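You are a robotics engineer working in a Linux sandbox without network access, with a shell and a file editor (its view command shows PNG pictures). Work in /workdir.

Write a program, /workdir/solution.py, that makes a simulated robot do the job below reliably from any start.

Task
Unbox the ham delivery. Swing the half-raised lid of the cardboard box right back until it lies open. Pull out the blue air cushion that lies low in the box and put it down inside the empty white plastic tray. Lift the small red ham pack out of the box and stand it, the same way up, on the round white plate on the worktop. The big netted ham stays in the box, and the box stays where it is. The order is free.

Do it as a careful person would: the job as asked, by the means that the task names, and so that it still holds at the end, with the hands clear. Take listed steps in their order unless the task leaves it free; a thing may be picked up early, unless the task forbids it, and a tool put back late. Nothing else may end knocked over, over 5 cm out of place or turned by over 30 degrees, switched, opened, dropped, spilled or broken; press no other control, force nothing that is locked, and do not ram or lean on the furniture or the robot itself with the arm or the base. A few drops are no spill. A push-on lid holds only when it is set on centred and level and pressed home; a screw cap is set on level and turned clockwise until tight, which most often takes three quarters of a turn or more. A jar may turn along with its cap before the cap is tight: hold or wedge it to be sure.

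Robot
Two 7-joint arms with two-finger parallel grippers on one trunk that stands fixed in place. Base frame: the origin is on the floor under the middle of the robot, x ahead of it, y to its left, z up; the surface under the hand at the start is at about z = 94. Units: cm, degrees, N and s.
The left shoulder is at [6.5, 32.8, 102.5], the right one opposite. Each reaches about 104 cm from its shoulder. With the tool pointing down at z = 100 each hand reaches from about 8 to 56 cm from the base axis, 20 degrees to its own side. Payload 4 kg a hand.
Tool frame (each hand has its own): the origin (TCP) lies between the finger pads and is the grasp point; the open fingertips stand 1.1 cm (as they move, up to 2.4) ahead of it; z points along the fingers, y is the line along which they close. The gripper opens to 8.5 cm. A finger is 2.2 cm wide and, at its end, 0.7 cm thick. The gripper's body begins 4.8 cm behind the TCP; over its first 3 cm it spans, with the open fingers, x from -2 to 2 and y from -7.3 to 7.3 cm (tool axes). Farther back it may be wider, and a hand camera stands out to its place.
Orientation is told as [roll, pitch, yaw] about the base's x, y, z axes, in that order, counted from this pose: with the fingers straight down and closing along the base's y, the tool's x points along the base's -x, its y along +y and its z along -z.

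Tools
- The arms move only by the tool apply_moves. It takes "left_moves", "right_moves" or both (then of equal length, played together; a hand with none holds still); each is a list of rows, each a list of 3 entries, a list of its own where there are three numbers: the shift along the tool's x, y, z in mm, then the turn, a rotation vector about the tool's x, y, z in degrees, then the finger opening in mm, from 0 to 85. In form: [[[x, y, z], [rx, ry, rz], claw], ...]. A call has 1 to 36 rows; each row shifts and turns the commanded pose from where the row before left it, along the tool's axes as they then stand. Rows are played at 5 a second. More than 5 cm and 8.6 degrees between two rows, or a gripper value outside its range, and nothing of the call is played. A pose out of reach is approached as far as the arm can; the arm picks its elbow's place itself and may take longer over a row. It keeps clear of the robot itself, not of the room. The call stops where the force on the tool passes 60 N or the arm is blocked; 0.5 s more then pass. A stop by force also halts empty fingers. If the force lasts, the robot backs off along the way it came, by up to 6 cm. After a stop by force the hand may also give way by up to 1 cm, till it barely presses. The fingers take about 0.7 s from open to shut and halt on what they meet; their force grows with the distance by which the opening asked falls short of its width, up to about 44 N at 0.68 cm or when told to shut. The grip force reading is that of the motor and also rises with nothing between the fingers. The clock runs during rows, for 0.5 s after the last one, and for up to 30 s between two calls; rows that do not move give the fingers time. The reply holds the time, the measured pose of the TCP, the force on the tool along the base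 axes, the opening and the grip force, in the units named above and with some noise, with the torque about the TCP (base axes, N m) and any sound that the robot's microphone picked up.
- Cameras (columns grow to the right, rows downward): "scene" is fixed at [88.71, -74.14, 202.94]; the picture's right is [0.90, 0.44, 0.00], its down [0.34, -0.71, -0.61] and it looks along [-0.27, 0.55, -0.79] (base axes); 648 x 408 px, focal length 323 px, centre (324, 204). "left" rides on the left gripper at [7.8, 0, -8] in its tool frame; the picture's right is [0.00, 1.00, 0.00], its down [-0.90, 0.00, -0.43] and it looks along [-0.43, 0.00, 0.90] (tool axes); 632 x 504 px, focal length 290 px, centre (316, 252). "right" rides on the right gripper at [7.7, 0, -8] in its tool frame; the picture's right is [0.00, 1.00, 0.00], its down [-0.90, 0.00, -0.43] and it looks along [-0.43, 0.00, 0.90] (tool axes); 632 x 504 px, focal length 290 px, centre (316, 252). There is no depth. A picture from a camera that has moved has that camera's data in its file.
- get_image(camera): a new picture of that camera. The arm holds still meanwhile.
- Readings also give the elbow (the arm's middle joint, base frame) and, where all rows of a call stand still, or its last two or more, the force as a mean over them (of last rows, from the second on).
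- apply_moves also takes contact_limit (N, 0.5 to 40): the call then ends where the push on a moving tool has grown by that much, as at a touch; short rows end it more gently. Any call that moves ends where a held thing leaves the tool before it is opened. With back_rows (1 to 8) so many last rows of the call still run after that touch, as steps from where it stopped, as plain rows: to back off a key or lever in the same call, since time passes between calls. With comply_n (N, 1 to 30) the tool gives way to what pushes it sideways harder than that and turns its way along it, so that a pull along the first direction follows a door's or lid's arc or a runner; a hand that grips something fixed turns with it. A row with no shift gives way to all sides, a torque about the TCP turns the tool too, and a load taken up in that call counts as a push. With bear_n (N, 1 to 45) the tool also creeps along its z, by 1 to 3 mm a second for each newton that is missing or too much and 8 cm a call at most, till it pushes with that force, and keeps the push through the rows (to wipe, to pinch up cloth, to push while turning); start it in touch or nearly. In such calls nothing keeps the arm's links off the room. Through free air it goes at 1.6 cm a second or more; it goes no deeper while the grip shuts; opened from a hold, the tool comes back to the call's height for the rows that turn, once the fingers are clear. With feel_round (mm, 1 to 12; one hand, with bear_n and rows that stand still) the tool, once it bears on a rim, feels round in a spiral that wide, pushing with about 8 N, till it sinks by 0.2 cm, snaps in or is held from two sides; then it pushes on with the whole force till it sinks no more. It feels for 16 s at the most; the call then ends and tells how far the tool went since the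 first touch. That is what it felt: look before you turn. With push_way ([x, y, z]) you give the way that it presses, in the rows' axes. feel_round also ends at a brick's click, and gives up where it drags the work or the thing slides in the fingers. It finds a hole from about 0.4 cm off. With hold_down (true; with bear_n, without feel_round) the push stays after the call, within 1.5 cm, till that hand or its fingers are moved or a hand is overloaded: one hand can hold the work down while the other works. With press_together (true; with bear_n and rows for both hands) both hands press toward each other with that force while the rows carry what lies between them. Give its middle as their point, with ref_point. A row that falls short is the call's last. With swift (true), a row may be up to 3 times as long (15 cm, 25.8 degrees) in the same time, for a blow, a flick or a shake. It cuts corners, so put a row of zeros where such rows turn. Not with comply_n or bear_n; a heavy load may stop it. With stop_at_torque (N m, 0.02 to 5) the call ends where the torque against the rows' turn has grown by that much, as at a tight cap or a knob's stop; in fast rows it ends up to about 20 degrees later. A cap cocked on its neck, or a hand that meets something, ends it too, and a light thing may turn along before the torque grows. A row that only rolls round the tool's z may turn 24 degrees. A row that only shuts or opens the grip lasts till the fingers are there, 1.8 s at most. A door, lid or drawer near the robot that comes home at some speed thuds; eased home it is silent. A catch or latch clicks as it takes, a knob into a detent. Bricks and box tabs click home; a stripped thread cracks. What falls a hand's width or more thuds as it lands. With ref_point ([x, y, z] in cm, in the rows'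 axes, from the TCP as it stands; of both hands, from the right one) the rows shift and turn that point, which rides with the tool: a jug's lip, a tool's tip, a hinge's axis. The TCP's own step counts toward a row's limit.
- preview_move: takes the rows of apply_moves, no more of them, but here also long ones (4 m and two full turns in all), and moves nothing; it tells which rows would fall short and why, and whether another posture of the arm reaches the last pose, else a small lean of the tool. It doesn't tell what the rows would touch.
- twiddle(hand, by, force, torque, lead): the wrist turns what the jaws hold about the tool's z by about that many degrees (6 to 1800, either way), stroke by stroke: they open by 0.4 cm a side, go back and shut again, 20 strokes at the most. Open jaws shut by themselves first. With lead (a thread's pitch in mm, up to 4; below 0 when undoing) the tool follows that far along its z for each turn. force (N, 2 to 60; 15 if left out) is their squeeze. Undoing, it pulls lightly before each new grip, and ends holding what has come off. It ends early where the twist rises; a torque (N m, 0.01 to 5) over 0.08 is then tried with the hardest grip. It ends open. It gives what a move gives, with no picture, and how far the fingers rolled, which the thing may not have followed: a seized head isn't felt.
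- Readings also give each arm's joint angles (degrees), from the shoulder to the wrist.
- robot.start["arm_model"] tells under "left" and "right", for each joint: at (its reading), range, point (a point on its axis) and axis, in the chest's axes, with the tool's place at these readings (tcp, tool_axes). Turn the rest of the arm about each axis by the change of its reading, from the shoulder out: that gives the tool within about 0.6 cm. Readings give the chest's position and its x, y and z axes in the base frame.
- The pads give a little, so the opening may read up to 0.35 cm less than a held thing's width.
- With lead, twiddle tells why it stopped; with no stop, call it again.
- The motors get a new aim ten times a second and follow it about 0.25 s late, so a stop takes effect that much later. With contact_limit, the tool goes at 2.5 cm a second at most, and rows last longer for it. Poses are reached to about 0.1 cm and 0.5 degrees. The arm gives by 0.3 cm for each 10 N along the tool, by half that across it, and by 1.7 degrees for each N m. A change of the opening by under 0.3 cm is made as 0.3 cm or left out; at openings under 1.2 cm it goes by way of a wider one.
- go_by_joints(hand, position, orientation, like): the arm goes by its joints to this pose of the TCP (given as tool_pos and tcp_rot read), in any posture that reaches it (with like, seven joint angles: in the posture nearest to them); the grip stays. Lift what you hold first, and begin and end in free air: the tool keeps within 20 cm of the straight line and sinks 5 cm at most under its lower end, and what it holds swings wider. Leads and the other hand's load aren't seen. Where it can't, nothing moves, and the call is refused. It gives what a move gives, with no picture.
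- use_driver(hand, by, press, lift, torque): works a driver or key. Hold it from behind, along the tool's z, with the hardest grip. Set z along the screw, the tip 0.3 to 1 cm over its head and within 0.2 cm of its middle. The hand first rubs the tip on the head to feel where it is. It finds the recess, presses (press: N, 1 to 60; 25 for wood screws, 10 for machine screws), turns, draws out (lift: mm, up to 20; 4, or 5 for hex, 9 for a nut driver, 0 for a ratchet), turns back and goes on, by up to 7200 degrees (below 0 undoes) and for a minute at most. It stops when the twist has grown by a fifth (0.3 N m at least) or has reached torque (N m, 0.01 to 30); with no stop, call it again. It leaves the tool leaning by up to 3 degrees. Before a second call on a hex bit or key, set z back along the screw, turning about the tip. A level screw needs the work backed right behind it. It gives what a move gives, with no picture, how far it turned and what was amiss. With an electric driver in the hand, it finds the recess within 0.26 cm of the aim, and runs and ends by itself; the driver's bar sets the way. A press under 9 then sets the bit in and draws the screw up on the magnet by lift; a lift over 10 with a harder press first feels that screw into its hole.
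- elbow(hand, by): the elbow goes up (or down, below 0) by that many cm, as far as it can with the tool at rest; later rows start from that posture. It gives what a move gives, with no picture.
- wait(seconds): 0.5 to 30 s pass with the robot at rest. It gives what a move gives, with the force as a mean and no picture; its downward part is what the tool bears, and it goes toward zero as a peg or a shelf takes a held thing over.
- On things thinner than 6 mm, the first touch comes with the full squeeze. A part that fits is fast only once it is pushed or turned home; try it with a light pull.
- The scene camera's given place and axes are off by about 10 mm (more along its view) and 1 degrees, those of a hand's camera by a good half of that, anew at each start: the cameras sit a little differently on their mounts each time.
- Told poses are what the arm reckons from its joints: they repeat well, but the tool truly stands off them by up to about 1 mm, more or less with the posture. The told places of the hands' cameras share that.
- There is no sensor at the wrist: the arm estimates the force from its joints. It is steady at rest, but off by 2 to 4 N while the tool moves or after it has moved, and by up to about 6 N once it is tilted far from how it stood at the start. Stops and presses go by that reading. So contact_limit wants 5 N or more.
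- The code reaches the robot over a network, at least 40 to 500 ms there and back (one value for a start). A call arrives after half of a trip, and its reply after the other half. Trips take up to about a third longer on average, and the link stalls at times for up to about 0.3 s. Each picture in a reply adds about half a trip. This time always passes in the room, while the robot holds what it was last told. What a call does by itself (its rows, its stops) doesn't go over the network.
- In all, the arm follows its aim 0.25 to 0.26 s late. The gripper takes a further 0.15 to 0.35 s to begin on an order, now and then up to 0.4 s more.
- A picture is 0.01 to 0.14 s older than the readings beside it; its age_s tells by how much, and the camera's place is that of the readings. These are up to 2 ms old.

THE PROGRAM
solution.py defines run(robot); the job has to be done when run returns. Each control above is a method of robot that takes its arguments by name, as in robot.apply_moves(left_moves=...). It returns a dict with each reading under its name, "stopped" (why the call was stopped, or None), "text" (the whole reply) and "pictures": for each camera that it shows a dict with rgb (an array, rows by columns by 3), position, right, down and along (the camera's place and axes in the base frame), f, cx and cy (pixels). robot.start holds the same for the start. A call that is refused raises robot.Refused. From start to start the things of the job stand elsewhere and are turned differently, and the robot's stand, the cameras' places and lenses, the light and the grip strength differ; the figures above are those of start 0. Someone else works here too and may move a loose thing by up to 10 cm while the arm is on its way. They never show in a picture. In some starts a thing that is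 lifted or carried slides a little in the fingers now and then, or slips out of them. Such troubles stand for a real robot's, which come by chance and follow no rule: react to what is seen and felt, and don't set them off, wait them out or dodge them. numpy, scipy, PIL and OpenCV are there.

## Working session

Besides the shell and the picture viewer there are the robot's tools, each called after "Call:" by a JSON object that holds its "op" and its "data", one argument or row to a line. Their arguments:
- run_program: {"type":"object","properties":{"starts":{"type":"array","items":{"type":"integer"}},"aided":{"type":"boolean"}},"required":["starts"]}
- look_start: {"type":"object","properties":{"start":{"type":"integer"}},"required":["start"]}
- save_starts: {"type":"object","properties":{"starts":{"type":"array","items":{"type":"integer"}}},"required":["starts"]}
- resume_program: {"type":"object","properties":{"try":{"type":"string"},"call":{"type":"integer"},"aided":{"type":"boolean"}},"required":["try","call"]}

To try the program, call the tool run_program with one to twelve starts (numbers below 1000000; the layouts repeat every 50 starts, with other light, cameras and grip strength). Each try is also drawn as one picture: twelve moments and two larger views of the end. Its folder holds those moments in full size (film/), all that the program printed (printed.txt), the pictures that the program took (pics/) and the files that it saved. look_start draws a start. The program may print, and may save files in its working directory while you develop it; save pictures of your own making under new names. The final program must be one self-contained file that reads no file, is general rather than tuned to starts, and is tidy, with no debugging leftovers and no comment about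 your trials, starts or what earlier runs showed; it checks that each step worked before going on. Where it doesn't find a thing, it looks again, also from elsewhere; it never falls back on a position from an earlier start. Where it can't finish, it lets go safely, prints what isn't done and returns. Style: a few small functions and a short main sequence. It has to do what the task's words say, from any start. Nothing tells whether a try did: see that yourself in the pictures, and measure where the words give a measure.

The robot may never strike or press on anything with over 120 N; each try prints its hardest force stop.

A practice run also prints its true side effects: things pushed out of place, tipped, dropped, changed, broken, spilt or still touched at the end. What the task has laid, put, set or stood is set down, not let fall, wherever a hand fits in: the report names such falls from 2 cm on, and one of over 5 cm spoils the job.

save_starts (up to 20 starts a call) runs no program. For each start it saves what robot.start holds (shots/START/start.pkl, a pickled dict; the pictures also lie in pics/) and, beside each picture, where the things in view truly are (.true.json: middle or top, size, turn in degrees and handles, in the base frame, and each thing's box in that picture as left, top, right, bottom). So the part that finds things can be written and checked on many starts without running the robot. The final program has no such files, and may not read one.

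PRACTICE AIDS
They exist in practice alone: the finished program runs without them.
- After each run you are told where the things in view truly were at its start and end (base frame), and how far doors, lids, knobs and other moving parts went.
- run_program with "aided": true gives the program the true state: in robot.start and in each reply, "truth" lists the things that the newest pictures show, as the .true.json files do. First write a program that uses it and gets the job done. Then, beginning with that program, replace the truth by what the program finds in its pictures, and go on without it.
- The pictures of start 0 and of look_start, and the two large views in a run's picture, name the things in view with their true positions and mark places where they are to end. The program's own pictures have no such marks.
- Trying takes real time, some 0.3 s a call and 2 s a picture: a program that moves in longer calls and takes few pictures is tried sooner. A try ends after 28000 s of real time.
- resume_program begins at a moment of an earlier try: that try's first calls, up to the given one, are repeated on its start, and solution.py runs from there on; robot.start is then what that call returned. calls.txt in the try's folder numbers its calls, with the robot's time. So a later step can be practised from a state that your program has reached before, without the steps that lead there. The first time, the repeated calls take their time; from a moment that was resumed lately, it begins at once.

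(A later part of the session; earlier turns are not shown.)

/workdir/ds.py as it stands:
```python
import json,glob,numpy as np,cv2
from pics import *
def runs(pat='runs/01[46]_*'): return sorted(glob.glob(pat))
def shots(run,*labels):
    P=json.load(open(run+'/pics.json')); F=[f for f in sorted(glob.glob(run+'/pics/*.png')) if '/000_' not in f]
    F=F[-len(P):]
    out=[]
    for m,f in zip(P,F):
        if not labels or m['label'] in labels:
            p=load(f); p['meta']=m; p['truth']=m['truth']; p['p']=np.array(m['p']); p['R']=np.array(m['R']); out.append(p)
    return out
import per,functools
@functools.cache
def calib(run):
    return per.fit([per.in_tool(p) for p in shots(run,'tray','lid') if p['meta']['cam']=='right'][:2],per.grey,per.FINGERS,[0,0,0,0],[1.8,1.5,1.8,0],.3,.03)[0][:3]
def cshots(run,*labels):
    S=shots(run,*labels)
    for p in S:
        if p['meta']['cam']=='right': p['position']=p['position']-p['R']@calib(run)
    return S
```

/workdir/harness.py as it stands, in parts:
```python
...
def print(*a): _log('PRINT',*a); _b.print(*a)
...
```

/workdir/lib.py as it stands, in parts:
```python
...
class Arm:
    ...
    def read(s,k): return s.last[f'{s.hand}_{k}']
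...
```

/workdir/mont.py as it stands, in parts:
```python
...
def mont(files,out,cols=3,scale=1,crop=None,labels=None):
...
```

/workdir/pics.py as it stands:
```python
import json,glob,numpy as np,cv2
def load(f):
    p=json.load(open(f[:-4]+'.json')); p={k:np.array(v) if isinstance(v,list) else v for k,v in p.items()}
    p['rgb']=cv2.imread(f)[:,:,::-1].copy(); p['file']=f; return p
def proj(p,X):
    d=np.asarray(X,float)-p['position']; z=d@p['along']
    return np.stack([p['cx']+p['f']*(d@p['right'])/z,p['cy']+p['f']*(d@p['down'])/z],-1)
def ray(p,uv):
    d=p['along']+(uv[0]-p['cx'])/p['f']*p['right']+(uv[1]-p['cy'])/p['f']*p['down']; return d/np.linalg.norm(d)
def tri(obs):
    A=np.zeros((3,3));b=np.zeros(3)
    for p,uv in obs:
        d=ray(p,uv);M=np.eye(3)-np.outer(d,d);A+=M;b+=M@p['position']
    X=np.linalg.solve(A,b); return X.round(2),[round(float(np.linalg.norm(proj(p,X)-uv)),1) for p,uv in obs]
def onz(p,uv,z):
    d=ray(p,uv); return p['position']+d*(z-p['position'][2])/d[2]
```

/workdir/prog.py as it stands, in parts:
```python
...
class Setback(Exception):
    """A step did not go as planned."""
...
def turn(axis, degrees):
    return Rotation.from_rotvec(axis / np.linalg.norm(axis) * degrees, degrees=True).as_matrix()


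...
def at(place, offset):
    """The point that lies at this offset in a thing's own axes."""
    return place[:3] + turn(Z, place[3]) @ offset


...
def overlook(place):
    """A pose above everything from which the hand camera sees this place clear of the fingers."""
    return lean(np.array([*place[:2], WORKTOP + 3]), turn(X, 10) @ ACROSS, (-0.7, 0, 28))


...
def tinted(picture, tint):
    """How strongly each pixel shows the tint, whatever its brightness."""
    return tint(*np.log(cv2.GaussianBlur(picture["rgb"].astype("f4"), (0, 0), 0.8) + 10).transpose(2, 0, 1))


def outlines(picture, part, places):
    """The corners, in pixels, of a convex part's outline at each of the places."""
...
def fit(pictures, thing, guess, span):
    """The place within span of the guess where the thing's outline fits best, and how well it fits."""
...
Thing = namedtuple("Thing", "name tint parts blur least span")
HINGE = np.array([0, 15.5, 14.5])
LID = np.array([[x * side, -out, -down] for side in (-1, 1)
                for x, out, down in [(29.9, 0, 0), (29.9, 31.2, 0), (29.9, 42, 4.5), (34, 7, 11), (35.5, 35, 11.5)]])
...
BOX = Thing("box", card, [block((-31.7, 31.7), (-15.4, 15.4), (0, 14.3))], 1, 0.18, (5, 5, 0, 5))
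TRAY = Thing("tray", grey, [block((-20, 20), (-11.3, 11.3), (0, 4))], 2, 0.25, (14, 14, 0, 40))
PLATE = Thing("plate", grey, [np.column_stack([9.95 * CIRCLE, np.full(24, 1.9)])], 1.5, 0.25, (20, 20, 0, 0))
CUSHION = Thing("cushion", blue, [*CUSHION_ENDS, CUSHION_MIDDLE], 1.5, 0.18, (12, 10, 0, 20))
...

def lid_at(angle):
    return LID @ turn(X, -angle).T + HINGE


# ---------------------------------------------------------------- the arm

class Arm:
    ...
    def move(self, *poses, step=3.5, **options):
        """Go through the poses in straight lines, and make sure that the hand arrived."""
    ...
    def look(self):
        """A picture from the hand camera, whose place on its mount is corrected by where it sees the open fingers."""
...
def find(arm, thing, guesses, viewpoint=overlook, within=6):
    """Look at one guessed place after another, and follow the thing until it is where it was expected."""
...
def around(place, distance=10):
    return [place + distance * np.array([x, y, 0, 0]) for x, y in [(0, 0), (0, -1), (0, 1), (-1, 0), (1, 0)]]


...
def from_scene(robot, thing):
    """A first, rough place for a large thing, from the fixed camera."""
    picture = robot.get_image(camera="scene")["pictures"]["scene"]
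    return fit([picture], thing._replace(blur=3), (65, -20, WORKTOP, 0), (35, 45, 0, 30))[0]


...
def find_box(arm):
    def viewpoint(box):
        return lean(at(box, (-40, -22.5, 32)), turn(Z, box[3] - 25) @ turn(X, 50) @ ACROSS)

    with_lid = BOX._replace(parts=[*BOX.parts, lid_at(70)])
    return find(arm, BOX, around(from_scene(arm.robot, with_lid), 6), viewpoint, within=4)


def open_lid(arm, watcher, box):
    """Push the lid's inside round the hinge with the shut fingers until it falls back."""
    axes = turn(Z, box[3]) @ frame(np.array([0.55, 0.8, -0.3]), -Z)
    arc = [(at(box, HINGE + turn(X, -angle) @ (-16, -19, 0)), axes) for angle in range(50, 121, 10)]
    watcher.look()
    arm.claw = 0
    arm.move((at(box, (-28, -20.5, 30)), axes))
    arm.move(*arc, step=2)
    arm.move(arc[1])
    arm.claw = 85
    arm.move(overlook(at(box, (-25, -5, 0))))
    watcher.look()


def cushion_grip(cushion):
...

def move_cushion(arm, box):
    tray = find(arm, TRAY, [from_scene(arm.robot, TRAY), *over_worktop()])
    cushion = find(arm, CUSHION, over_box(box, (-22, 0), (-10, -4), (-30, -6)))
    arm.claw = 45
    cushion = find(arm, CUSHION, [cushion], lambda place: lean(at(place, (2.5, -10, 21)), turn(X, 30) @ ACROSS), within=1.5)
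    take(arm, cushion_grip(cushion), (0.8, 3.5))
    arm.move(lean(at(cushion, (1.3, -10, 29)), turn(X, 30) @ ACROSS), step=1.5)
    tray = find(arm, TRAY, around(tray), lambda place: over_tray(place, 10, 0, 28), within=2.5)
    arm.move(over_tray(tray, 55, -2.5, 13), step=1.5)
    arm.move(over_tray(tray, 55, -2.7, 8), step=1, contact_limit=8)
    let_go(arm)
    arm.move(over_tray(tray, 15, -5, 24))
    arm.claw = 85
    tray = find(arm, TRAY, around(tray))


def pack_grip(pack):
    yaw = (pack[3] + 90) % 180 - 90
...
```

View /workdir/tmp/m.png

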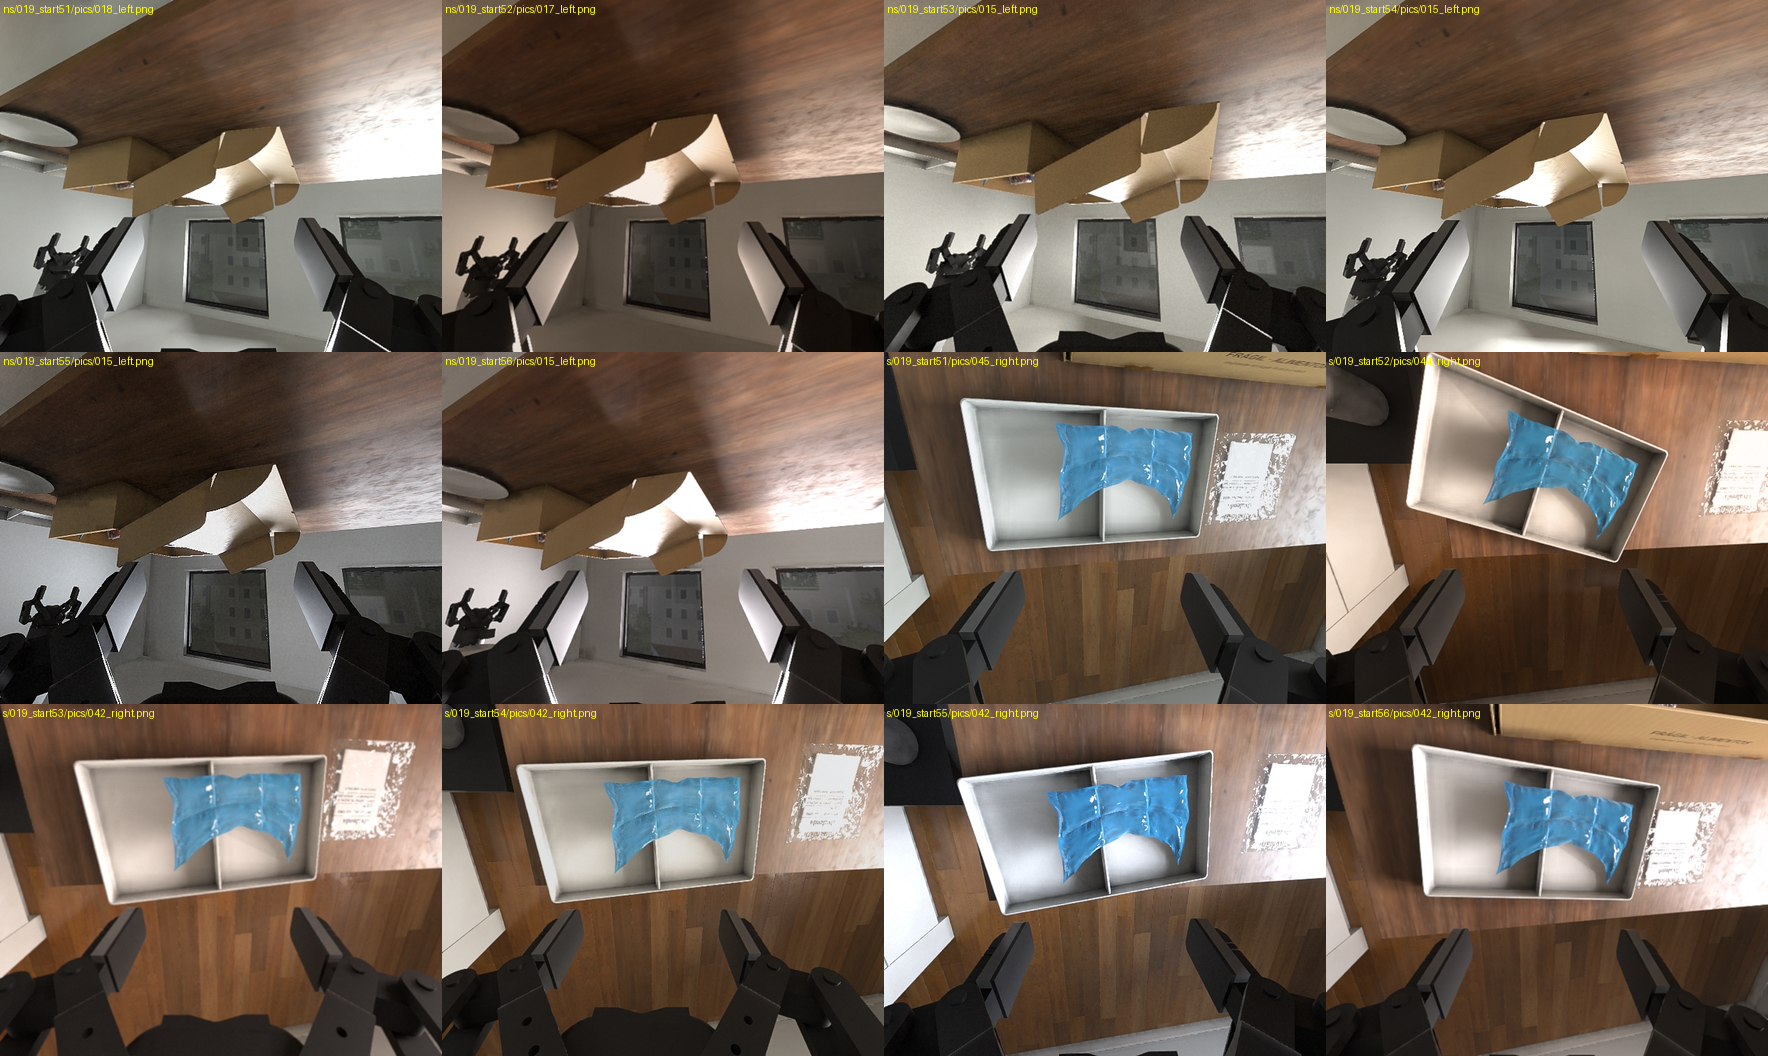

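```bash
cd /workdir && grep -n -A22 -B5 "slid in" runs/019_start52/log.txt | grep -v fingers\ \\[ | sed 's/ q=\[[^]]*\]//' | cut -c1-150; cat > t12.py <<'EOF'
from ds import *; from mont import mont
import prog as P
from PIL import Image
ims=[]
FLAT=P.CUSHION._replace(parts=[(part-[0,0,7])@(P.turn(P.Z,-90)@P.turn(P.Y,68)).T+[0,0,3] for part in P.CUSHION.parts],span=(14,14,0,180))
for r in runs('runs/019*'):
    S=shots(r); L=[p for p in S if p['meta']['cam']=='right' and any(f[0]=='tray' for f in p['meta'].get('fits',[]))]
    for p in (L[0],L[-1]):
        p['position']=p['position']-p['R']@np.array(p['meta']['mount'])
        tray=np.array([f[1] for f in p['meta']['fits'] if f[0]=='tray'][0])
        pl,s=P.fit([p],FLAT,tray,FLAT.span)
        c=(np.array([P.at(pl,v) for v in np.vstack(FLAT.parts)])-tray[:3])@P.turn(P.Z,tray[3])
        print(r[-7:],round(s,2),pl.round(1),c.min(0).round(1),c.max(0).round(1))
    im=p['rgb'].copy()
    for part in FLAT.parts: cv2.polylines(im,[np.int32(P.outlines(p,part,pl[None])[0])],True,(255,0,0),1)
    ims.append(Image.fromarray(im[:330]))
    print((((np.array(p['truth']['short air cushion']['corners'])-tray[:3])@P.turn(P.Z,tray[3]))).round(1).tolist())
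mont(ims,'tmp/m.png',3,.8)
EOF
python t12.py
```

```text
44-   FIT #13 ham pack [71.71, -23.38, 94.48, 2.23] s=0.42 guess=[71.6, -23.5, 94.8, 0.1] 0.2s {'centre': [71.8, -23.6, 100.0], 'yaw': 90.0, 'tilt': 0
45-t=92.2 r p=[70.9, -23.9, 107.4] e=0.1 r=[7.0, 0.0, -88.0] F=[-2.2, -0.2, 1.3] gap=8.5 
46-t=95.2 r p=[71.6, -23.8, 101.3] e=0.1 r=[7.0, 0.0, -87.0] F=[-1.5, 0.2, 1.8] gap=8.5 
47-t=97.6 r p=[71.6, -23.8, 101.4] e=0.1 r=[7.0, 0.0, -87.0] F=[-0.9, 0.1, 4.1] gap=6.9 
48-t=100.8 r p=[71.6, -23.2, 105.3] e=0.1 r=[7.0, 0.0, -88.0] F=[-1.7, -0.2, -2.8] gap=6.32 
49:   SETBACK the thing slid in the fingers
50-t=102.7 r p=[71.6, -23.8, 107.4] e=0.1 r=[7.0, -0.0, -88.0] F=[-1.5, 0.8, -4.4] gap=6.32 
51-   SETBACK stopped in row 8 (right hand): the force on the tool changed by as much as was asked; the commanded pose now lies on the row's line, as 
52-t=105.0 r p=[71.6, -23.8, 105.1] e=5.7 r=[7.0, -0.0, -88.0] F=[-1.5, 0.4, -0.2] gap=6.32 !! stopped in row 8 (right hand): the force on the tool ch
53-   SETBACK stopped in row 3 (right hand): the force on the tool changed by as much as was asked; the commanded pose now lies on the row's line, as 
54-t=106.4 r p=[71.5, -23.8, 105.1] e=5.7 r=[8.0, -0.0, -88.0] F=[-1.4, 0.3, -0.1] gap=6.32 !! stopped in row 3 (right hand): the force on the tool ch
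55-t=108.2 r p=[71.5, -23.8, 105.1] e=0.0 r=[7.0, 0.0, -88.0] F=[-1.0, 0.3, 1.4] gap=8.5 
56-t=110.2 r p=[70.8, -23.8, 111.0] e=0.1 r=[8.0, 0.0, -88.0] F=[-0.1, 0.4, 1.1] gap=8.5 
57-t=112.2 r p=[70.8, -23.8, 121.0] e=0.1 r=[20.0, 1.0, -88.0] F=[-0.9, 0.9, -0.4] gap=8.5 
58-t=113.7 r p=[70.8, -23.8, 121.1] e=0.0 r=[20.0, 1.0, -88.0] F=[-1.1, 1.1, 0.0] gap=8.5 
59-t=120.5 r p=[40.2, -14.2, 124.7] e=0.2 r=[-0.0, 10.0, -90.0] F=[-1.4, -0.9, 0.7] gap=8.5 
60-   FIT #14 plate [38.08, -14.42, 94.0, 0.0] s=0.48 guess=[40.0, -10.0, 94.0, 0.0] 0.0s {'centre': [38.5, -15.0, 95.0], 'yaw': 90.0, 'tilt': 0}
61-t=123.7 r p=[63.0, -27.3, 123.9] e=0.1 r=[12.0, 12.0, -87.0] F=[-0.9, 0.4, 0.3] gap=8.5 
62-   FIT #15 ham pack [71.81, -23.89, 94.8, 2.72] s=0.45 guess=[68.7, -22.1, 94.4, -1.9] 0.2s {'centre': [71.9, -24.4, 100.0], 'yaw': 88.0, 'tilt': 1
63-t=126.1 r p=[70.5, -24.4, 112.7] e=0.1 r=[9.0, 0.0, -88.0] F=[-1.8, -0.6, 2.5] gap=8.5 
64-   FIT #16 ham pack [71.76, -23.72, 94.93, -1.08] s=0.37 guess=[71.8, -23.9, 94.8, 2.7] 0.2s {'centre': [71.9, -24.4, 100.0], 'yaw': 88.0, 'tilt': 
65-t=127.7 r p=[70.8, -24.1, 107.8] e=0.1 r=[7.0, -0.0, -91.0] F=[-1.6, 1.4, 1.8] gap=8.5 
66-t=130.8 r p=[71.7, -24.1, 101.8] e=0.1 r=[7.0, 0.0, -91.0] F=[-1.2, 0.0, 2.1] gap=8.5 
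67-t=132.9 r p=[71.6, -24.1, 101.8] e=0.1 r=[7.0, 0.0, -91.0] F=[-0.8, 0.2, 1.8] gap=6.94 
68-t=134.6 r p=[71.6, -23.6, 105.7] e=0.1 r=[7.0, 0.0, -91.0] F=[-1.4, 0.1, -3.5] gap=6.94 
69-t=137.8 r p=[65.6, -23.1, 120.9] e=0.1 r=[12.0, 1.0, -91.0] F=[-1.6, 0.4, -3.0] gap=6.9 
70-t=140.9 r p=[38.0, -14.5, 121.0] e=0.1 r=[0.0, -0.0, -90.0] F=[-0.4, 0.1, -3.0] gap=6.9 
71-   FIT #17 plate [38.34, -14.23, 94.0, 0.0] s=0.46 guess=[38.1, -14.4, 94.0, 0.0] 0.1s {'centre': [38.5, -15.0, 95.0], 'yaw': 90.0, 'tilt': 0}
start51 0.12 [ 52.3 -40.8  94.    2.8] [-20.6  -2.1   0. ] [ 4.7 13.   4.9]
start51 0.16 [ 64.7 -43.7  94.   -3.1] [-9.  -5.5  0. ] [17.8 10.8  4.9]
[[-8.4, -6.9, 4.9], [15.2, -8.5, 1.7], [17.5, 8.9, 1.6], [-7.9, 8.3, 4.9]]
start52 0.08 [ 30.9 -43.2  94.   74.6] [-21.7 -12.    0. ] [-6.7 13.4  4.9]
start52 0.2 [ 48.7 -46.4  94.  -20.1] [-9.2 -5.9  0. ] [17.4 10.1  4.9]
[[-8.2, -8.0, 4.8], [15.5, -9.4, 1.5], [17.6, 8.0, 1.6], [-7.8, 7.3, 5.0]]
start53 0.09 [ 47.5 -38.7  94.    7.6] [-20.7  -2.2   0. ] [ 4.5 13.1  4.9]
start53 0.19 [ 60.  -40.5  94.    2.2] [-9.2 -5.1  0. ] [17.4 10.9  4.9]
[[-7.7, 8.1, 5.0], [-8.2, -7.1, 4.8], [15.5, -8.5, 1.5], [17.6, 8.9, 1.6]]
start54 0.11 [ 40.6 -48.4  94.    6.2] [-20.9  -2.    0. ] [ 4.6 12.9  4.9]
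start54 0.18 [ 53.2 -50.7  94.    2.5] [-8.9 -5.2  0. ] [17.4 10.4  4.9]
[[-7.8, 8.1, 5.0], [-8.1, -7.2, 4.8], [15.5, -8.5, 1.5], [17.6, 8.9, 1.7]]
start55 0.11 [ 38.2 -47.3  94.   11.6] [-20.9  -2.4   0. ] [ 4.3 13.1  4.9]
start55 0.15 [ 51.2 -49.   94.    6.7] [-8.9 -5.6  0. ] [17.4  9.9  4.9]
[[-7.4, 7.6, 5.0], [-7.9, -7.6, 4.8], [15.8, -9.1, 1.5], [18.0, 8.2, 1.7]]
start56 0.11 [ 49.7 -42.8  94.   -1.9] [-20.5  -2.2   0. ] [ 4.7 13.2  4.9]
start56 0.19 [ 61.7 -47.6  94.   -9.3] [-9.  -6.4  0. ] [17.9 10.3  4.9]
[[-8.2, -7.5, 4.8], [15.4, -9.3, 1.8], [17.9, 8.0, 1.6], [-7.5, 7.8, 4.8]]
```

View /workdir/tmp/m.png

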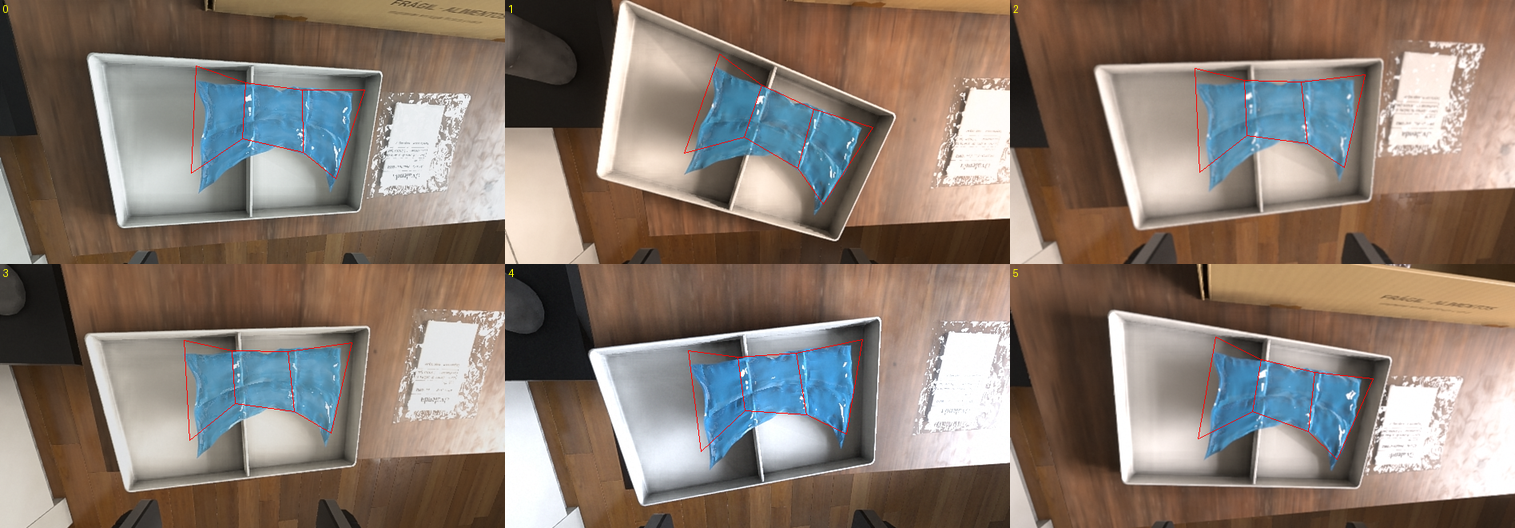

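```bash
cd /workdir && sed -n '62p;64p' runs/019_start52/log.txt | cut -c90-; cat > t13.py <<'EOF'
from ds import *
import prog as P
def test(p,tray):
    inside=np.zeros(p['rgb'].shape[:2],'u1'); cv2.fillConvexPoly(inside,np.int32(P.outlines(p,P.TRAY.parts[0],tray[None])[0]),1)
    t=P.tinted(p,P.blue); o=[]
    for th in (.6,.9):
        n,lab,st,_=cv2.connectedComponentsWithStats(np.uint8(t>th))
        b=lab==(1+st[1:,4].argmax() if n>1 else 9)
        o+=[round(b.sum()/inside.sum(),2),round(float(inside[b].mean()),2) if b.any() else None, round((t>th)[inside==0].sum()/inside.sum(),2)]
    return [float(x) if x is not None else x for x in o],np.percentile(t[inside>0],[10,50]).round(2)
for r in runs('runs/019*'):
    S=shots(r); L=[p for p in S if p['meta']['cam']=='right' and any(f[0]=='tray' for f in p['meta'].get('fits',[]))]
    for p in (L[0],L[-1]):
        p['position']=p['position']-p['R']@np.array(p['meta']['mount'])
        print(r[-7:],*test(p,np.array([f[1] for f in p['meta']['fits'] if f[0]=='tray'][0])))
for r in runs():
    for p in cshots(r,'tray after'):
        t=p['truth']['cutlery tray']; print(r[-7:],*test(p,np.array([*t['centre'][:2],94,t['yaw']])))
EOF
python t13.py
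```

```text
2s {'centre': [71.9, -24.4, 100.0], 'yaw': 88.0, 'tilt': 10}
.2s {'centre': [71.9, -24.4, 100.0], 'yaw': 88.0, 'tilt': 10}
start51 [0.0, None, 0.0, 0.0, None, 0.0] [-0.1   0.02]
start51 [0.27, 1.0, 0.0, 0.26, 1.0, 0.0] [-0.07  0.03]
start52 [0.0, None, 0.0, 0.0, None, 0.0] [-0.64 -0.45]
start52 [0.26, 1.0, 0.0, 0.25, 1.0, 0.0] [-0.59 -0.44]
start53 [0.0, None, 0.0, 0.0, None, 0.0] [-0.48 -0.35]
start53 [0.26, 1.0, 0.0, 0.25, 1.0, 0.0] [-0.47 -0.34]
start54 [0.0, None, 0.0, 0.0, None, 0.0] [-0.36 -0.24]
start54 [0.27, 1.0, 0.0, 0.26, 1.0, 0.0] [-0.35 -0.21]
start55 [0.0, None, 0.0, 0.0, None, 0.0] [-0.08  0.13]
start55 [0.28, 1.0, 0.0, 0.27, 1.0, 0.0] [-0.04  0.15]
start56 [0.0, 0.0, 0.0, 0.0, 0.0, 0.0] [-0.48 -0.19]
start56 [0.25, 1.0, 0.0, 0.25, 1.0, 0.0] [-0.37 -0.17]
_start6 [0.24, 1.0, 0.0, 0.23, 1.0, 0.0] [-0.5  -0.38]
start13 [0.27, 1.0, 0.0, 0.26, 1.0, 0.0] [-0.4  -0.25]
start14 [0.26, 1.0, 0.0, 0.25, 1.0, 0.0] [-0.05  0.06]
start15 [0.26, 1.0, 0.0, 0.25, 1.0, 0.0] [-0.75 -0.52]
start16 [0.27, 1.0, 0.0, 0.26, 1.0, 0.0] [-0.37 -0.15]
start17 [0.26, 1.0, 0.0, 0.25, 1.0, 0.0] [0.   0.08]
start18 [0.26, 1.0, 0.0, 0.26, 1.0, 0.0] [-0.33 -0.14]
start19 [0.27, 1.0, 0.0, 0.26, 1.0, 0.0] [-0.03  0.14]
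_start4 [0.26, 1.0, 0.0, 0.25, 1.0, 0.0] [-0.51 -0.39]
```

```bash
cd /workdir && python - <<'EOF'
s=open('prog.py').read()
s=s.replace('''    watcher.look()
    arm.claw = 0
''','''    arm.claw = 0
''')
s=s.replace('''    arm.move(overlook(at(box, (-25, -5, 0))))
    watcher.look()
''','''    arm.move(overlook(at(box, (-25, -5, 0))))
    if fit([watcher.look()], OPEN_LID, box, OPEN_LID.span)[1] < OPEN_LID.least:
        raise Setback("the lid does not lie open")
''')
s=s.replace('''    tray = find(arm, TRAY, around(tray))
''','''    tray = find(arm, TRAY, around(tray))
    if not cushion_in_tray(arm.look(), tray):
        raise Setback("the cushion does not lie inside the tray")
''')
s=s.replace('''def move_cushion(arm, box):
''','''def cushion_in_tray(picture, tray):
    is_blue = tinted(picture, blue) > 0.8
    outline = outlines(picture, TRAY.parts[0], tray[None])[0].astype("i4")
    inside = cv2.fillConvexPoly(np.zeros(is_blue.shape, "u1"), outline, 1) > 0
    return is_blue[inside].mean() > 0.18 and is_blue[~inside].sum() < 0.1 * is_blue[inside].sum()


def move_cushion(arm, box):
''')
s=s.replace('''

def lid_at(angle):
    return LID @ turn(X, -angle).T + HINGE
''','''''')
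s=s.replace('''TRAY = Thing(''','''HALF_OPEN_BOX = BOX._replace(parts=[*BOX.parts, LID @ turn(X, -70).T + HINGE])
OPEN_LID = Thing("open lid", card, [LID @ turn(X, -198).T + HINGE], 1, 0.1, (2, 2, 0, 3))
TRAY = Thing(''')
s=s.replace('''    with_lid = BOX._replace(parts=[*BOX.parts, lid_at(70)])
    return find(arm, BOX, around(from_scene(arm.robot, with_lid), 6), viewpoint, within=4)''','''    return find(arm, BOX, around(from_scene(arm.robot, HALF_OPEN_BOX), 6), viewpoint, within=4)''')
open('prog.py','w').write(s)
EOF
cat prog.py harness.py > solution.py && python -c "import solution"
```

```text
(no output)
```

Call:
{"op": "run_program", "data": {
  "starts": [57,58,59,60,61,62,63,64,65,66,67,68],
  "aided": true
}}

```text
start 57: the program ran to its end; ended at 140 s after 53 calls; force stops 0; side effects: none; picture: runs/020_start57/film.png
truly, at the start (base frame, cm): box lid middle [81.8, -3.4, 123.2], turned to 70.6 degrees (shut 0.0, open 197.0); small ham pack middle [71.8, -23.6, 100.0], turned 90.0 degrees; side plate middle [36.0, -12.4, 95.0], turned -179.0 degrees; short air cushion middle [55.0, -13.5, 100.1]; cutlery tray middle [55.1, -54.2, 96.0], turned -178.0 degrees; far side flap middle [49.8, -8.7, 120.8], turned to 19.5 degrees (shut 0.0, open 80.0); far tuck tab middle [48.8, -15.8, 139.3], turned to 24.0 degrees (shut 0.0, open 80.0)
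truly, at the end (base frame, cm): box lid middle [81.8, 16.6, 103.6], turned to 198.3 degrees (shut 0.0, open 197.0); small ham pack middle [36.0, -11.6, 100.2], turned 88.0 degrees; side plate middle [36.0, -12.4, 95.0], turned -179.0 degrees; short air cushion middle [59.4, -51.1, 97.4]; cutlery tray middle [55.1, -54.2, 96.0], turned -178.0 degrees; far tuck tab middle [48.8, 36.8, 103.7], turned to 24.0 degrees (shut 0.0, open 80.0); far side flap middle [49.8, 18.0, 109.3], turned to 19.5 degrees (shut 0.0, open 80.0)
truly, parts that move: box lid turns from 0 (shut) to 197 (open) degrees: 70.6 at the start, 70.6 to 198.3 on the way, 198.3 at the end; far side flap turns from 0 (shut) to 80 (open) degrees: 19.5 at the start, 19.5 to 19.5 on the way, 19.5 at the end; far tuck tab turns from 0 (shut) to 80 (open) degrees: 24 at the start, 24 to 24 on the way, 24 at the end; front flap turns from 90 (shut) to 21 (open) degrees: 22 at the start, 22 to 22 on the way, 22 at the end

start 58: the program ran to its end; ended at 66 s after 23 calls; force stops 0; side effects: none; picture: runs/020_start58/film.png
truly, at the start (base frame, cm): box lid middle [86.8, -8.4, 123.2], turned to 70.6 degrees (shut 0.0, open 197.0); small ham pack middle [76.8, -28.6, 100.0], turned 90.0 degrees; side plate middle [43.5, -20.0, 95.0], turned 90.0 degrees; short air cushion middle [60.0, -18.5, 100.1]; cutlery tray middle [56.3, -55.0, 96.0], turned -160.0 degrees; far side flap middle [54.8, -13.7, 120.8], turned to 19.5 degrees (shut 0.0, open 80.0); far tuck tab middle [53.8, -20.8, 139.3], turned to 24.0 degrees (shut 0.0, open 80.0)
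truly, at the end (base frame, cm): box lid middle [86.8, 11.6, 103.6], turned to 198.3 degrees (shut 0.0, open 197.0); small ham pack middle [76.8, -28.6, 100.0], turned 90.0 degrees; side plate middle [43.5, -20.0, 95.0], turned 90.0 degrees; short air cushion middle [60.0, -18.5, 100.1]; cutlery tray middle [56.3, -55.0, 96.0], turned -160.0 degrees; far tuck tab middle [53.8, 31.8, 103.7], turned to 24.0 degrees (shut 0.0, open 80.0)
truly, parts that move: box lid turns from 0 (shut) to 197 (open) degrees: 70.6 at the start, 70.6 to 198.3 on the way, 198.3 at the end; far side flap turns from 0 (shut) to 80 (open) degrees: 19.5 at the start, 19.5 to 19.5 on the way, 19.5 at the end; far tuck tab turns from 0 (shut) to 80 (open) degrees: 24 at the start, 24 to 24 on the way, 24 at the end; front flap turns from 90 (shut) to 21 (open) degrees: 22 at the start, 22 to 22 on the way, 22 at the end
Not done: opening the lid (the hand fell short of its aim).

start 59: the program ran to its end; ended at 116 s after 57 calls; force stops 0; side effects: none; picture: runs/020_start59/film.png
truly, at the start (base frame, cm): box lid middle [86.8, 1.6, 123.2], turned to 70.6 degrees (shut 0.0, open 197.0); small ham pack middle [76.8, -18.6, 100.0], turned 90.0 degrees; side plate middle [39.9, -5.9, 95.0], turned -95.0 degrees; short air cushion middle [60.0, -8.5, 100.1]; cutlery tray middle [54.6, -41.2, 96.0], turned 172.0 degrees; far side flap middle [54.8, -3.7, 120.8], turned to 19.5 degrees (shut 0.0, open 80.0); far tuck tab middle [53.8, -10.8, 139.3], turned to 24.0 degrees (shut 0.0, open 80.0)
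truly, at the end (base frame, cm): box lid middle [86.8, 21.6, 103.6], turned to 198.3 degrees (shut 0.0, open 197.0); small ham pack middle [39.8, -5.8, 100.2], turned 89.0 degrees; side plate middle [39.9, -5.9, 95.0], turned -95.0 degrees; short air cushion middle [59.4, -39.0, 97.3]; cutlery tray middle [54.6, -41.2, 96.0], turned 172.0 degrees; far tuck tab middle [53.8, 41.8, 103.7], turned to 24.0 degrees (shut 0.0, open 80.0); far side flap middle [54.8, 23.0, 109.3], turned to 19.5 degrees (shut 0.0, open 80.0)
truly, parts that move: box lid turns from 0 (shut) to 197 (open) degrees: 70.6 at the start, 70.6 to 198.3 on the way, 198.3 at the end; far side flap turns from 0 (shut) to 80 (open) degrees: 19.5 at the start, 19.5 to 19.5 on the way, 19.5 at the end; far tuck tab turns from 0 (shut) to 80 (open) degrees: 24 at the start, 24 to 24 on the way, 24 at the end; front flap turns from 90 (shut) to 21 (open) degrees: 22 at the start, 22 to 22 on the way, 22 at the end

start 60: the program ran to its end; ended at 173 s after 88 calls; force stops 0; side effects: none; picture: runs/020_start60/film.png
truly, at the start (base frame, cm): box lid middle [81.8, -8.4, 123.2], turned to 70.6 degrees (shut 0.0, open 197.0); small ham pack middle [71.8, -28.6, 100.0], turned 90.0 degrees; side plate middle [35.1, -9.1, 95.0], turned -81.0 degrees; short air cushion middle [55.0, -18.5, 100.1]; cutlery tray middle [46.2, -51.4, 96.0], turned -4.0 degrees; far side flap middle [49.8, -13.7, 120.8], turned to 19.5 degrees (shut 0.0, open 80.0); far tuck tab middle [48.8, -20.8, 139.3], turned to 24.0 degrees (shut 0.0, open 80.0)
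truly, at the end (base frame, cm): box lid middle [81.8, 11.6, 103.6], turned to 198.3 degrees (shut 0.0, open 197.0); small ham pack middle [35.2, -8.5, 100.2], turned 91.0 degrees; side plate middle [35.1, -9.1, 95.0], turned -81.0 degrees; short air cushion middle [50.8, -48.9, 97.4]; cutlery tray middle [46.2, -51.4, 96.0], turned -4.0 degrees; far tuck tab middle [48.8, 31.8, 103.7], turned to 24.0 degrees (shut 0.0, open 80.0); far side flap middle [49.8, 13.0, 109.3], turned to 19.5 degrees (shut 0.0, open 80.0)
truly, parts that move: box lid turns from 0 (shut) to 197 (open) degrees: 70.6 at the start, 70.6 to 198.3 on the way, 198.3 at the end; far side flap turns from 0 (shut) to 80 (open) degrees: 19.5 at the start, 19.5 to 19.5 on the way, 19.5 at the end; far tuck tab turns from 0 (shut) to 80 (open) degrees: 24 at the start, 24 to 24 on the way, 24 at the end; front flap turns from 90 (shut) to 21 (open) degrees: 22 at the start, 22 to 22 on the way, 22 at the end

start 61: the program ran to its end; ended at 113 s after 57 calls; force stops 0; side effects: none; picture: runs/020_start61/film.png
truly, at the start (base frame, cm): box lid middle [81.8, 1.6, 123.2], turned to 70.6 degrees (shut 0.0, open 197.0); small ham pack middle [71.8, -18.6, 100.0], turned 90.0 degrees; side plate middle [35.8, -12.2, 95.0], turned 85.0 degrees; short air cushion middle [55.0, -8.5, 100.1]; cutlery tray middle [56.0, -42.0, 96.0], turned -180.0 degrees; far side flap middle [49.8, -3.7, 120.8], turned to 19.5 degrees (shut 0.0, open 80.0); far tuck tab middle [48.8, -10.8, 139.3], turned to 24.0 degrees (shut 0.0, open 80.0)
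truly, at the end (base frame, cm): box lid middle [81.8, 21.6, 103.6], turned to 198.3 degrees (shut 0.0, open 197.0); small ham pack middle [35.8, -11.2, 100.2], turned 88.0 degrees; side plate middle [35.8, -12.2, 95.0], turned 85.0 degrees; short air cushion middle [60.4, -39.1, 97.4]; cutlery tray middle [56.0, -42.0, 96.0], turned -180.0 degrees; far tuck tab middle [48.8, 41.8, 103.7], turned to 24.0 degrees (shut 0.0, open 80.0); far side flap middle [49.8, 23.0, 109.3], turned to 19.5 degrees (shut 0.0, open 80.0)
truly, parts that move: box lid turns from 0 (shut) to 197 (open) degrees: 70.6 at the start, 70.6 to 198.3 on the way, 198.3 at the end; far side flap turns from 0 (shut) to 80 (open) degrees: 19.5 at the start, 19.5 to 19.5 on the way, 19.5 at the end; far tuck tab turns from 0 (shut) to 80 (open) degrees: 24 at the start, 24 to 24 on the way, 24 at the end; front flap turns from 90 (shut) to 21 (open) degrees: 22 at the start, 22 to 22 on the way, 22 at the end

start 62: the program ran to its end; ended at 117 s after 55 calls; force stops 0; side effects: none; picture: runs/020_start62/film.png
truly, at the start (base frame, cm): box lid middle [81.8, 6.6, 123.2], turned to 70.6 degrees (shut 0.0, open 197.0); small ham pack middle [71.8, -13.6, 100.0], turned 90.0 degrees; side plate middle [36.3, 1.7, 95.0], turned -1.0 degrees; short air cushion middle [55.0, -3.5, 100.1]; cutlery tray middle [58.5, -37.5, 96.0], turned 179.0 degrees; far side flap middle [49.8, 1.3, 120.8], turned to 19.5 degrees (shut 0.0, open 80.0); far tuck tab middle [48.8, -5.8, 139.3], turned to 24.0 degrees (shut 0.0, open 80.0)
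truly, at the end (base frame, cm): box lid middle [81.8, 26.6, 103.6], turned to 198.3 degrees (shut 0.0, open 197.0); small ham pack middle [36.1, 2.0, 100.2], turned 88.0 degrees; side plate middle [36.3, 1.7, 95.0], turned -1.0 degrees; short air cushion middle [63.1, -34.8, 97.3]; cutlery tray middle [58.5, -37.5, 96.0], turned 179.0 degrees; far tuck tab middle [48.8, 46.8, 103.7], turned to 24.0 degrees (shut 0.0, open 80.0); far side flap middle [49.8, 28.0, 109.3], turned to 19.5 degrees (shut 0.0, open 80.0)
truly, parts that move: box lid turns from 0 (shut) to 197 (open) degrees: 70.6 at the start, 70.6 to 198.3 on the way, 198.3 at the end; far side flap turns from 0 (shut) to 80 (open) degrees: 19.5 at the start, 19.5 to 19.5 on the way, 19.5 at the end; far tuck tab turns from 0 (shut) to 80 (open) degrees: 24 at the start, 24 to 24 on the way, 24 at the end; front flap turns from 90 (shut) to 21 (open) degrees: 22 at the start, 22 to 22 on the way, 22 at the end

start 63: the program ran to its end; ended at 104 s after 53 calls; force stops 0; side effects: none; picture: runs/020_start63/film.png
truly, at the start (base frame, cm): box lid middle [81.8, 6.6, 123.2], turned to 70.6 degrees (shut 0.0, open 197.0); small ham pack middle [71.8, -13.6, 100.0], turned 90.0 degrees; side plate middle [36.0, -8.8, 95.0], turned 3.0 degrees; short air cushion middle [55.0, -3.5, 100.1]; cutlery tray middle [51.6, -36.5, 96.0], turned -1.0 degrees; far side flap middle [49.8, 1.3, 120.8], turned to 19.5 degrees (shut 0.0, open 80.0); far tuck tab middle [48.8, -5.8, 139.3], turned to 24.0 degrees (shut 0.0, open 80.0)
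truly, at the end (base frame, cm): box lid middle [81.8, 26.6, 103.6], turned to 198.3 degrees (shut 0.0, open 197.0); small ham pack middle [36.5, -8.3, 100.2], turned 90.0 degrees; side plate middle [36.0, -8.8, 95.0], turned 3.0 degrees; short air cushion middle [56.0, -34.2, 97.4]; cutlery tray middle [51.6, -36.5, 96.0], turned -1.0 degrees; far tuck tab middle [48.8, 46.8, 103.7], turned to 24.0 degrees (shut 0.0, open 80.0); far side flap middle [49.8, 28.0, 109.3], turned to 19.5 degrees (shut 0.0, open 80.0)
truly, parts that move: box lid turns from 0 (shut) to 197 (open) degrees: 70.6 at the start, 70.6 to 205.8 on the way, 198.3 at the end; far side flap turns from 0 (shut) to 80 (open) degrees: 19.5 at the start, 19.5 to 19.5 on the way, 19.5 at the end; far tuck tab turns from 0 (shut) to 80 (open) degrees: 24 at the start, 24 to 24 on the way, 24 at the end; front flap turns from 90 (shut) to 21 (open) degrees: 22 at the start, 22 to 23.7 on the way, 23.7 at the end

start 64: the program ran to its end; ended at 123 s after 55 calls; force stops 0; side effects: none; picture: runs/020_start64/film.png
truly, at the start (base frame, cm): box lid middle [81.8, -3.4, 123.2], turned to 70.6 degrees (shut 0.0, open 197.0); small ham pack middle [71.8, -23.6, 100.0], turned 90.0 degrees; side plate middle [36.8, -21.9, 95.0], turned 98.0 degrees; short air cushion middle [55.0, -13.5, 100.1]; cutlery tray middle [53.1, -54.2, 96.0], turned -3.0 degrees; far side flap middle [49.8, -8.7, 120.8], turned to 19.5 degrees (shut 0.0, open 80.0); far tuck tab middle [48.8, -15.8, 139.3], turned to 24.0 degrees (shut 0.0, open 80.0)
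truly, at the end (base frame, cm): box lid middle [81.8, 16.6, 103.6], turned to 198.3 degrees (shut 0.0, open 197.0); small ham pack middle [37.0, -21.4, 100.2], turned 89.0 degrees; side plate middle [36.8, -21.9, 95.0], turned 98.0 degrees; short air cushion middle [57.6, -51.6, 97.4]; cutlery tray middle [53.1, -54.2, 96.0], turned -3.0 degrees; far tuck tab middle [48.8, 36.8, 103.7], turned to 24.0 degrees (shut 0.0, open 80.0); far side flap middle [49.8, 18.0, 109.3], turned to 19.5 degrees (shut 0.0, open 80.0)
truly, parts that move: box lid turns from 0 (shut) to 197 (open) degrees: 70.6 at the start, 70.6 to 205.9 on the way, 198.3 at the end; far side flap turns from 0 (shut) to 80 (open) degrees: 19.5 at the start, 19.5 to 19.5 on the way, 19.5 at the end; far tuck tab turns from 0 (shut) to 80 (open) degrees: 24 at the start, 24 to 24 on the way, 24 at the end; front flap turns from 90 (shut) to 21 (open) degrees: 22 at the start, 22 to 23.2 on the way, 23.2 at the end

start 65: the program ran to its end; ended at 116 s after 55 calls; force stops 0; side effects: none; picture: runs/020_start65/film.png
truly, at the start (base frame, cm): box lid middle [81.8, -3.4, 123.2], turned to 70.6 degrees (shut 0.0, open 197.0); small ham pack middle [71.8, -23.6, 100.0], turned 90.0 degrees; side plate middle [35.5, -5.5, 95.0], turned -165.0 degrees; short air cushion middle [55.0, -13.5, 100.1]; cutlery tray middle [56.0, -47.0, 96.0], turned -180.0 degrees; far side flap middle [49.8, -8.7, 120.8], turned to 19.5 degrees (shut 0.0, open 80.0); far tuck tab middle [48.8, -15.8, 139.3], turned to 24.0 degrees (shut 0.0, open 80.0)
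truly, at the end (base frame, cm): box lid middle [81.8, 16.6, 103.6], turned to 198.3 degrees (shut 0.0, open 197.0); small ham pack middle [35.1, -5.0, 100.2], turned 89.0 degrees; side plate middle [35.5, -5.5, 95.0], turned -165.0 degrees; short air cushion middle [60.5, -44.1, 97.3]; cutlery tray middle [56.0, -47.0, 96.0], turned -180.0 degrees; far tuck tab middle [48.8, 36.8, 103.7], turned to 24.0 degrees (shut 0.0, open 80.0); far side flap middle [49.8, 18.0, 109.3], turned to 19.5 degrees (shut 0.0, open 80.0)
truly, parts that move: box lid turns from 0 (shut) to 197 (open) degrees: 70.6 at the start, 70.6 to 198.3 on the way, 198.3 at the end; far side flap turns from 0 (shut) to 80 (open) degrees: 19.5 at the start, 19.5 to 19.5 on the way, 19.5 at the end; far tuck tab turns from 0 (shut) to 80 (open) degrees: 24 at the start, 24 to 24 on the way, 24 at the end; front flap turns from 90 (shut) to 21 (open) degrees: 22 at the start, 22 to 22 on the way, 22 at the end

start 66: the program ran to its end; ended at 122 s after 53 calls; force stops 0; side effects: none; picture: runs/020_start66/film.png
truly, at the start (base frame, cm): box lid middle [86.8, -3.4, 123.2], turned to 70.6 degrees (shut 0.0, open 197.0); small ham pack middle [76.8, -23.6, 100.0], turned 90.0 degrees; side plate middle [40.4, -10.9, 95.0], turned -8.0 degrees; short air cushion middle [60.0, -13.5, 100.1]; cutlery tray middle [47.2, -45.5, 96.0], turned -5.0 degrees; far side flap middle [54.8, -8.7, 120.8], turned to 19.5 degrees (shut 0.0, open 80.0); far tuck tab middle [53.8, -15.8, 139.3], turned to 24.0 degrees (shut 0.0, open 80.0)
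truly, at the end (base frame, cm): box lid middle [86.8, 16.6, 103.6], turned to 198.3 degrees (shut 0.0, open 197.0); small ham pack middle [40.5, -10.9, 100.2], turned 86.0 degrees; side plate middle [40.4, -10.9, 95.0], turned -8.0 degrees; short air cushion middle [51.8, -43.0, 97.4]; cutlery tray middle [47.2, -45.5, 96.0], turned -5.0 degrees; far tuck tab middle [53.8, 36.8, 103.7], turned to 24.0 degrees (shut 0.0, open 80.0); far side flap middle [54.8, 18.0, 109.3], turned to 19.5 degrees (shut 0.0, open 80.0)
truly, parts that move: box lid turns from 0 (shut) to 197 (open) degrees: 70.6 at the start, 70.6 to 198.3 on the way, 198.3 at the end; far side flap turns from 0 (shut) to 80 (open) degrees: 19.5 at the start, 19.5 to 19.5 on the way, 19.5 at the end; far tuck tab turns from 0 (shut) to 80 (open) degrees: 24 at the start, 24 to 24 on the way, 24 at the end; front flap turns from 90 (shut) to 21 (open) degrees: 22 at the start, 22 to 22 on the way, 22 at the end

start 67: the program ran to its end; ended at 121 s after 55 calls; force stops 0; side effects: none; picture: runs/020_start67/film.png
truly, at the start (base frame, cm): box lid middle [81.8, 1.6, 123.2], turned to 70.6 degrees (shut 0.0, open 197.0); small ham pack middle [71.8, -18.6, 100.0], turned 90.0 degrees; side plate middle [39.0, -16.4, 95.0], turned -90.0 degrees; short air cushion middle [55.0, -8.5, 100.1]; cutlery tray middle [56.5, -44.9, 96.0], turned 0.0 degrees; far side flap middle [49.8, -3.7, 120.8], turned to 19.5 degrees (shut 0.0, open 80.0); far tuck tab middle [48.8, -10.8, 139.3], turned to 24.0 degrees (shut 0.0, open 80.0)
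truly, at the end (base frame, cm): box lid middle [81.8, 21.6, 103.6], turned to 198.3 degrees (shut 0.0, open 197.0); small ham pack middle [38.6, -15.6, 100.2], turned 90.0 degrees; side plate middle [39.0, -16.4, 95.0], turned -90.0 degrees; short air cushion middle [60.9, -41.9, 97.4]; cutlery tray middle [56.5, -44.9, 96.0], turned 0.0 degrees; far tuck tab middle [48.8, 41.8, 103.7], turned to 24.0 degrees (shut 0.0, open 80.0); far side flap middle [49.8, 23.0, 109.3], turned to 19.5 degrees (shut 0.0, open 80.0)
truly, parts that move: box lid turns from 0 (shut) to 197 (open) degrees: 70.6 at the start, 70.6 to 198.3 on the way, 198.3 at the end; far side flap turns from 0 (shut) to 80 (open) degrees: 19.5 at the start, 19.5 to 19.5 on the way, 19.5 at the end; far tuck tab turns from 0 (shut) to 80 (open) degrees: 24 at the start, 24 to 24 on the way, 24 at the end; front flap turns from 90 (shut) to 21 (open) degrees: 22 at the start, 22 to 22 on the way, 22 at the end

start 68: the program ran to its end; ended at 121 s after 55 calls; force stops 0; side effects: none; picture: runs/020_start68/film.png
truly, at the start (base frame, cm): box lid middle [81.8, -3.4, 123.2], turned to 70.6 degrees (shut 0.0, open 197.0); small ham pack middle [71.8, -23.6, 100.0], turned 90.0 degrees; side plate middle [38.1, -20.6, 95.0], turned -1.0 degrees; short air cushion middle [55.0, -13.5, 100.1]; cutlery tray middle [51.3, -47.1, 96.0], turned -2.0 degrees; far side flap middle [49.8, -8.7, 120.8], turned to 19.5 degrees (shut 0.0, open 80.0); far tuck tab middle [48.8, -15.8, 139.3], turned to 24.0 degrees (shut 0.0, open 80.0)
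truly, at the end (base frame, cm): box lid middle [81.8, 16.6, 103.6], turned to 198.3 degrees (shut 0.0, open 197.0); small ham pack middle [38.1, -19.9, 100.2], turned 87.0 degrees; side plate middle [38.1, -20.6, 95.0], turned -1.0 degrees; short air cushion middle [55.8, -44.7, 97.4]; cutlery tray middle [51.3, -47.1, 96.0], turned -2.0 degrees; far tuck tab middle [48.8, 36.8, 103.7], turned to 24.0 degrees (shut 0.0, open 80.0); far side flap middle [49.8, 18.0, 109.3], turned to 19.5 degrees (shut 0.0, open 80.0)
truly, parts that move: box lid turns from 0 (shut) to 197 (open) degrees: 70.6 at the start, 70.6 to 198.3 on the way, 198.3 at the end; far side flap turns from 0 (shut) to 80 (open) degrees: 19.5 at the start, 19.5 to 19.5 on the way, 19.5 at the end; far tuck tab turns from 0 (shut) to 80 (open) degrees: 24 at the start, 24 to 24 on the way, 24 at the end; front flap turns from 90 (shut) to 21 (open) degrees: 22 at the start, 22 to 22 on the way, 22 at the end
```

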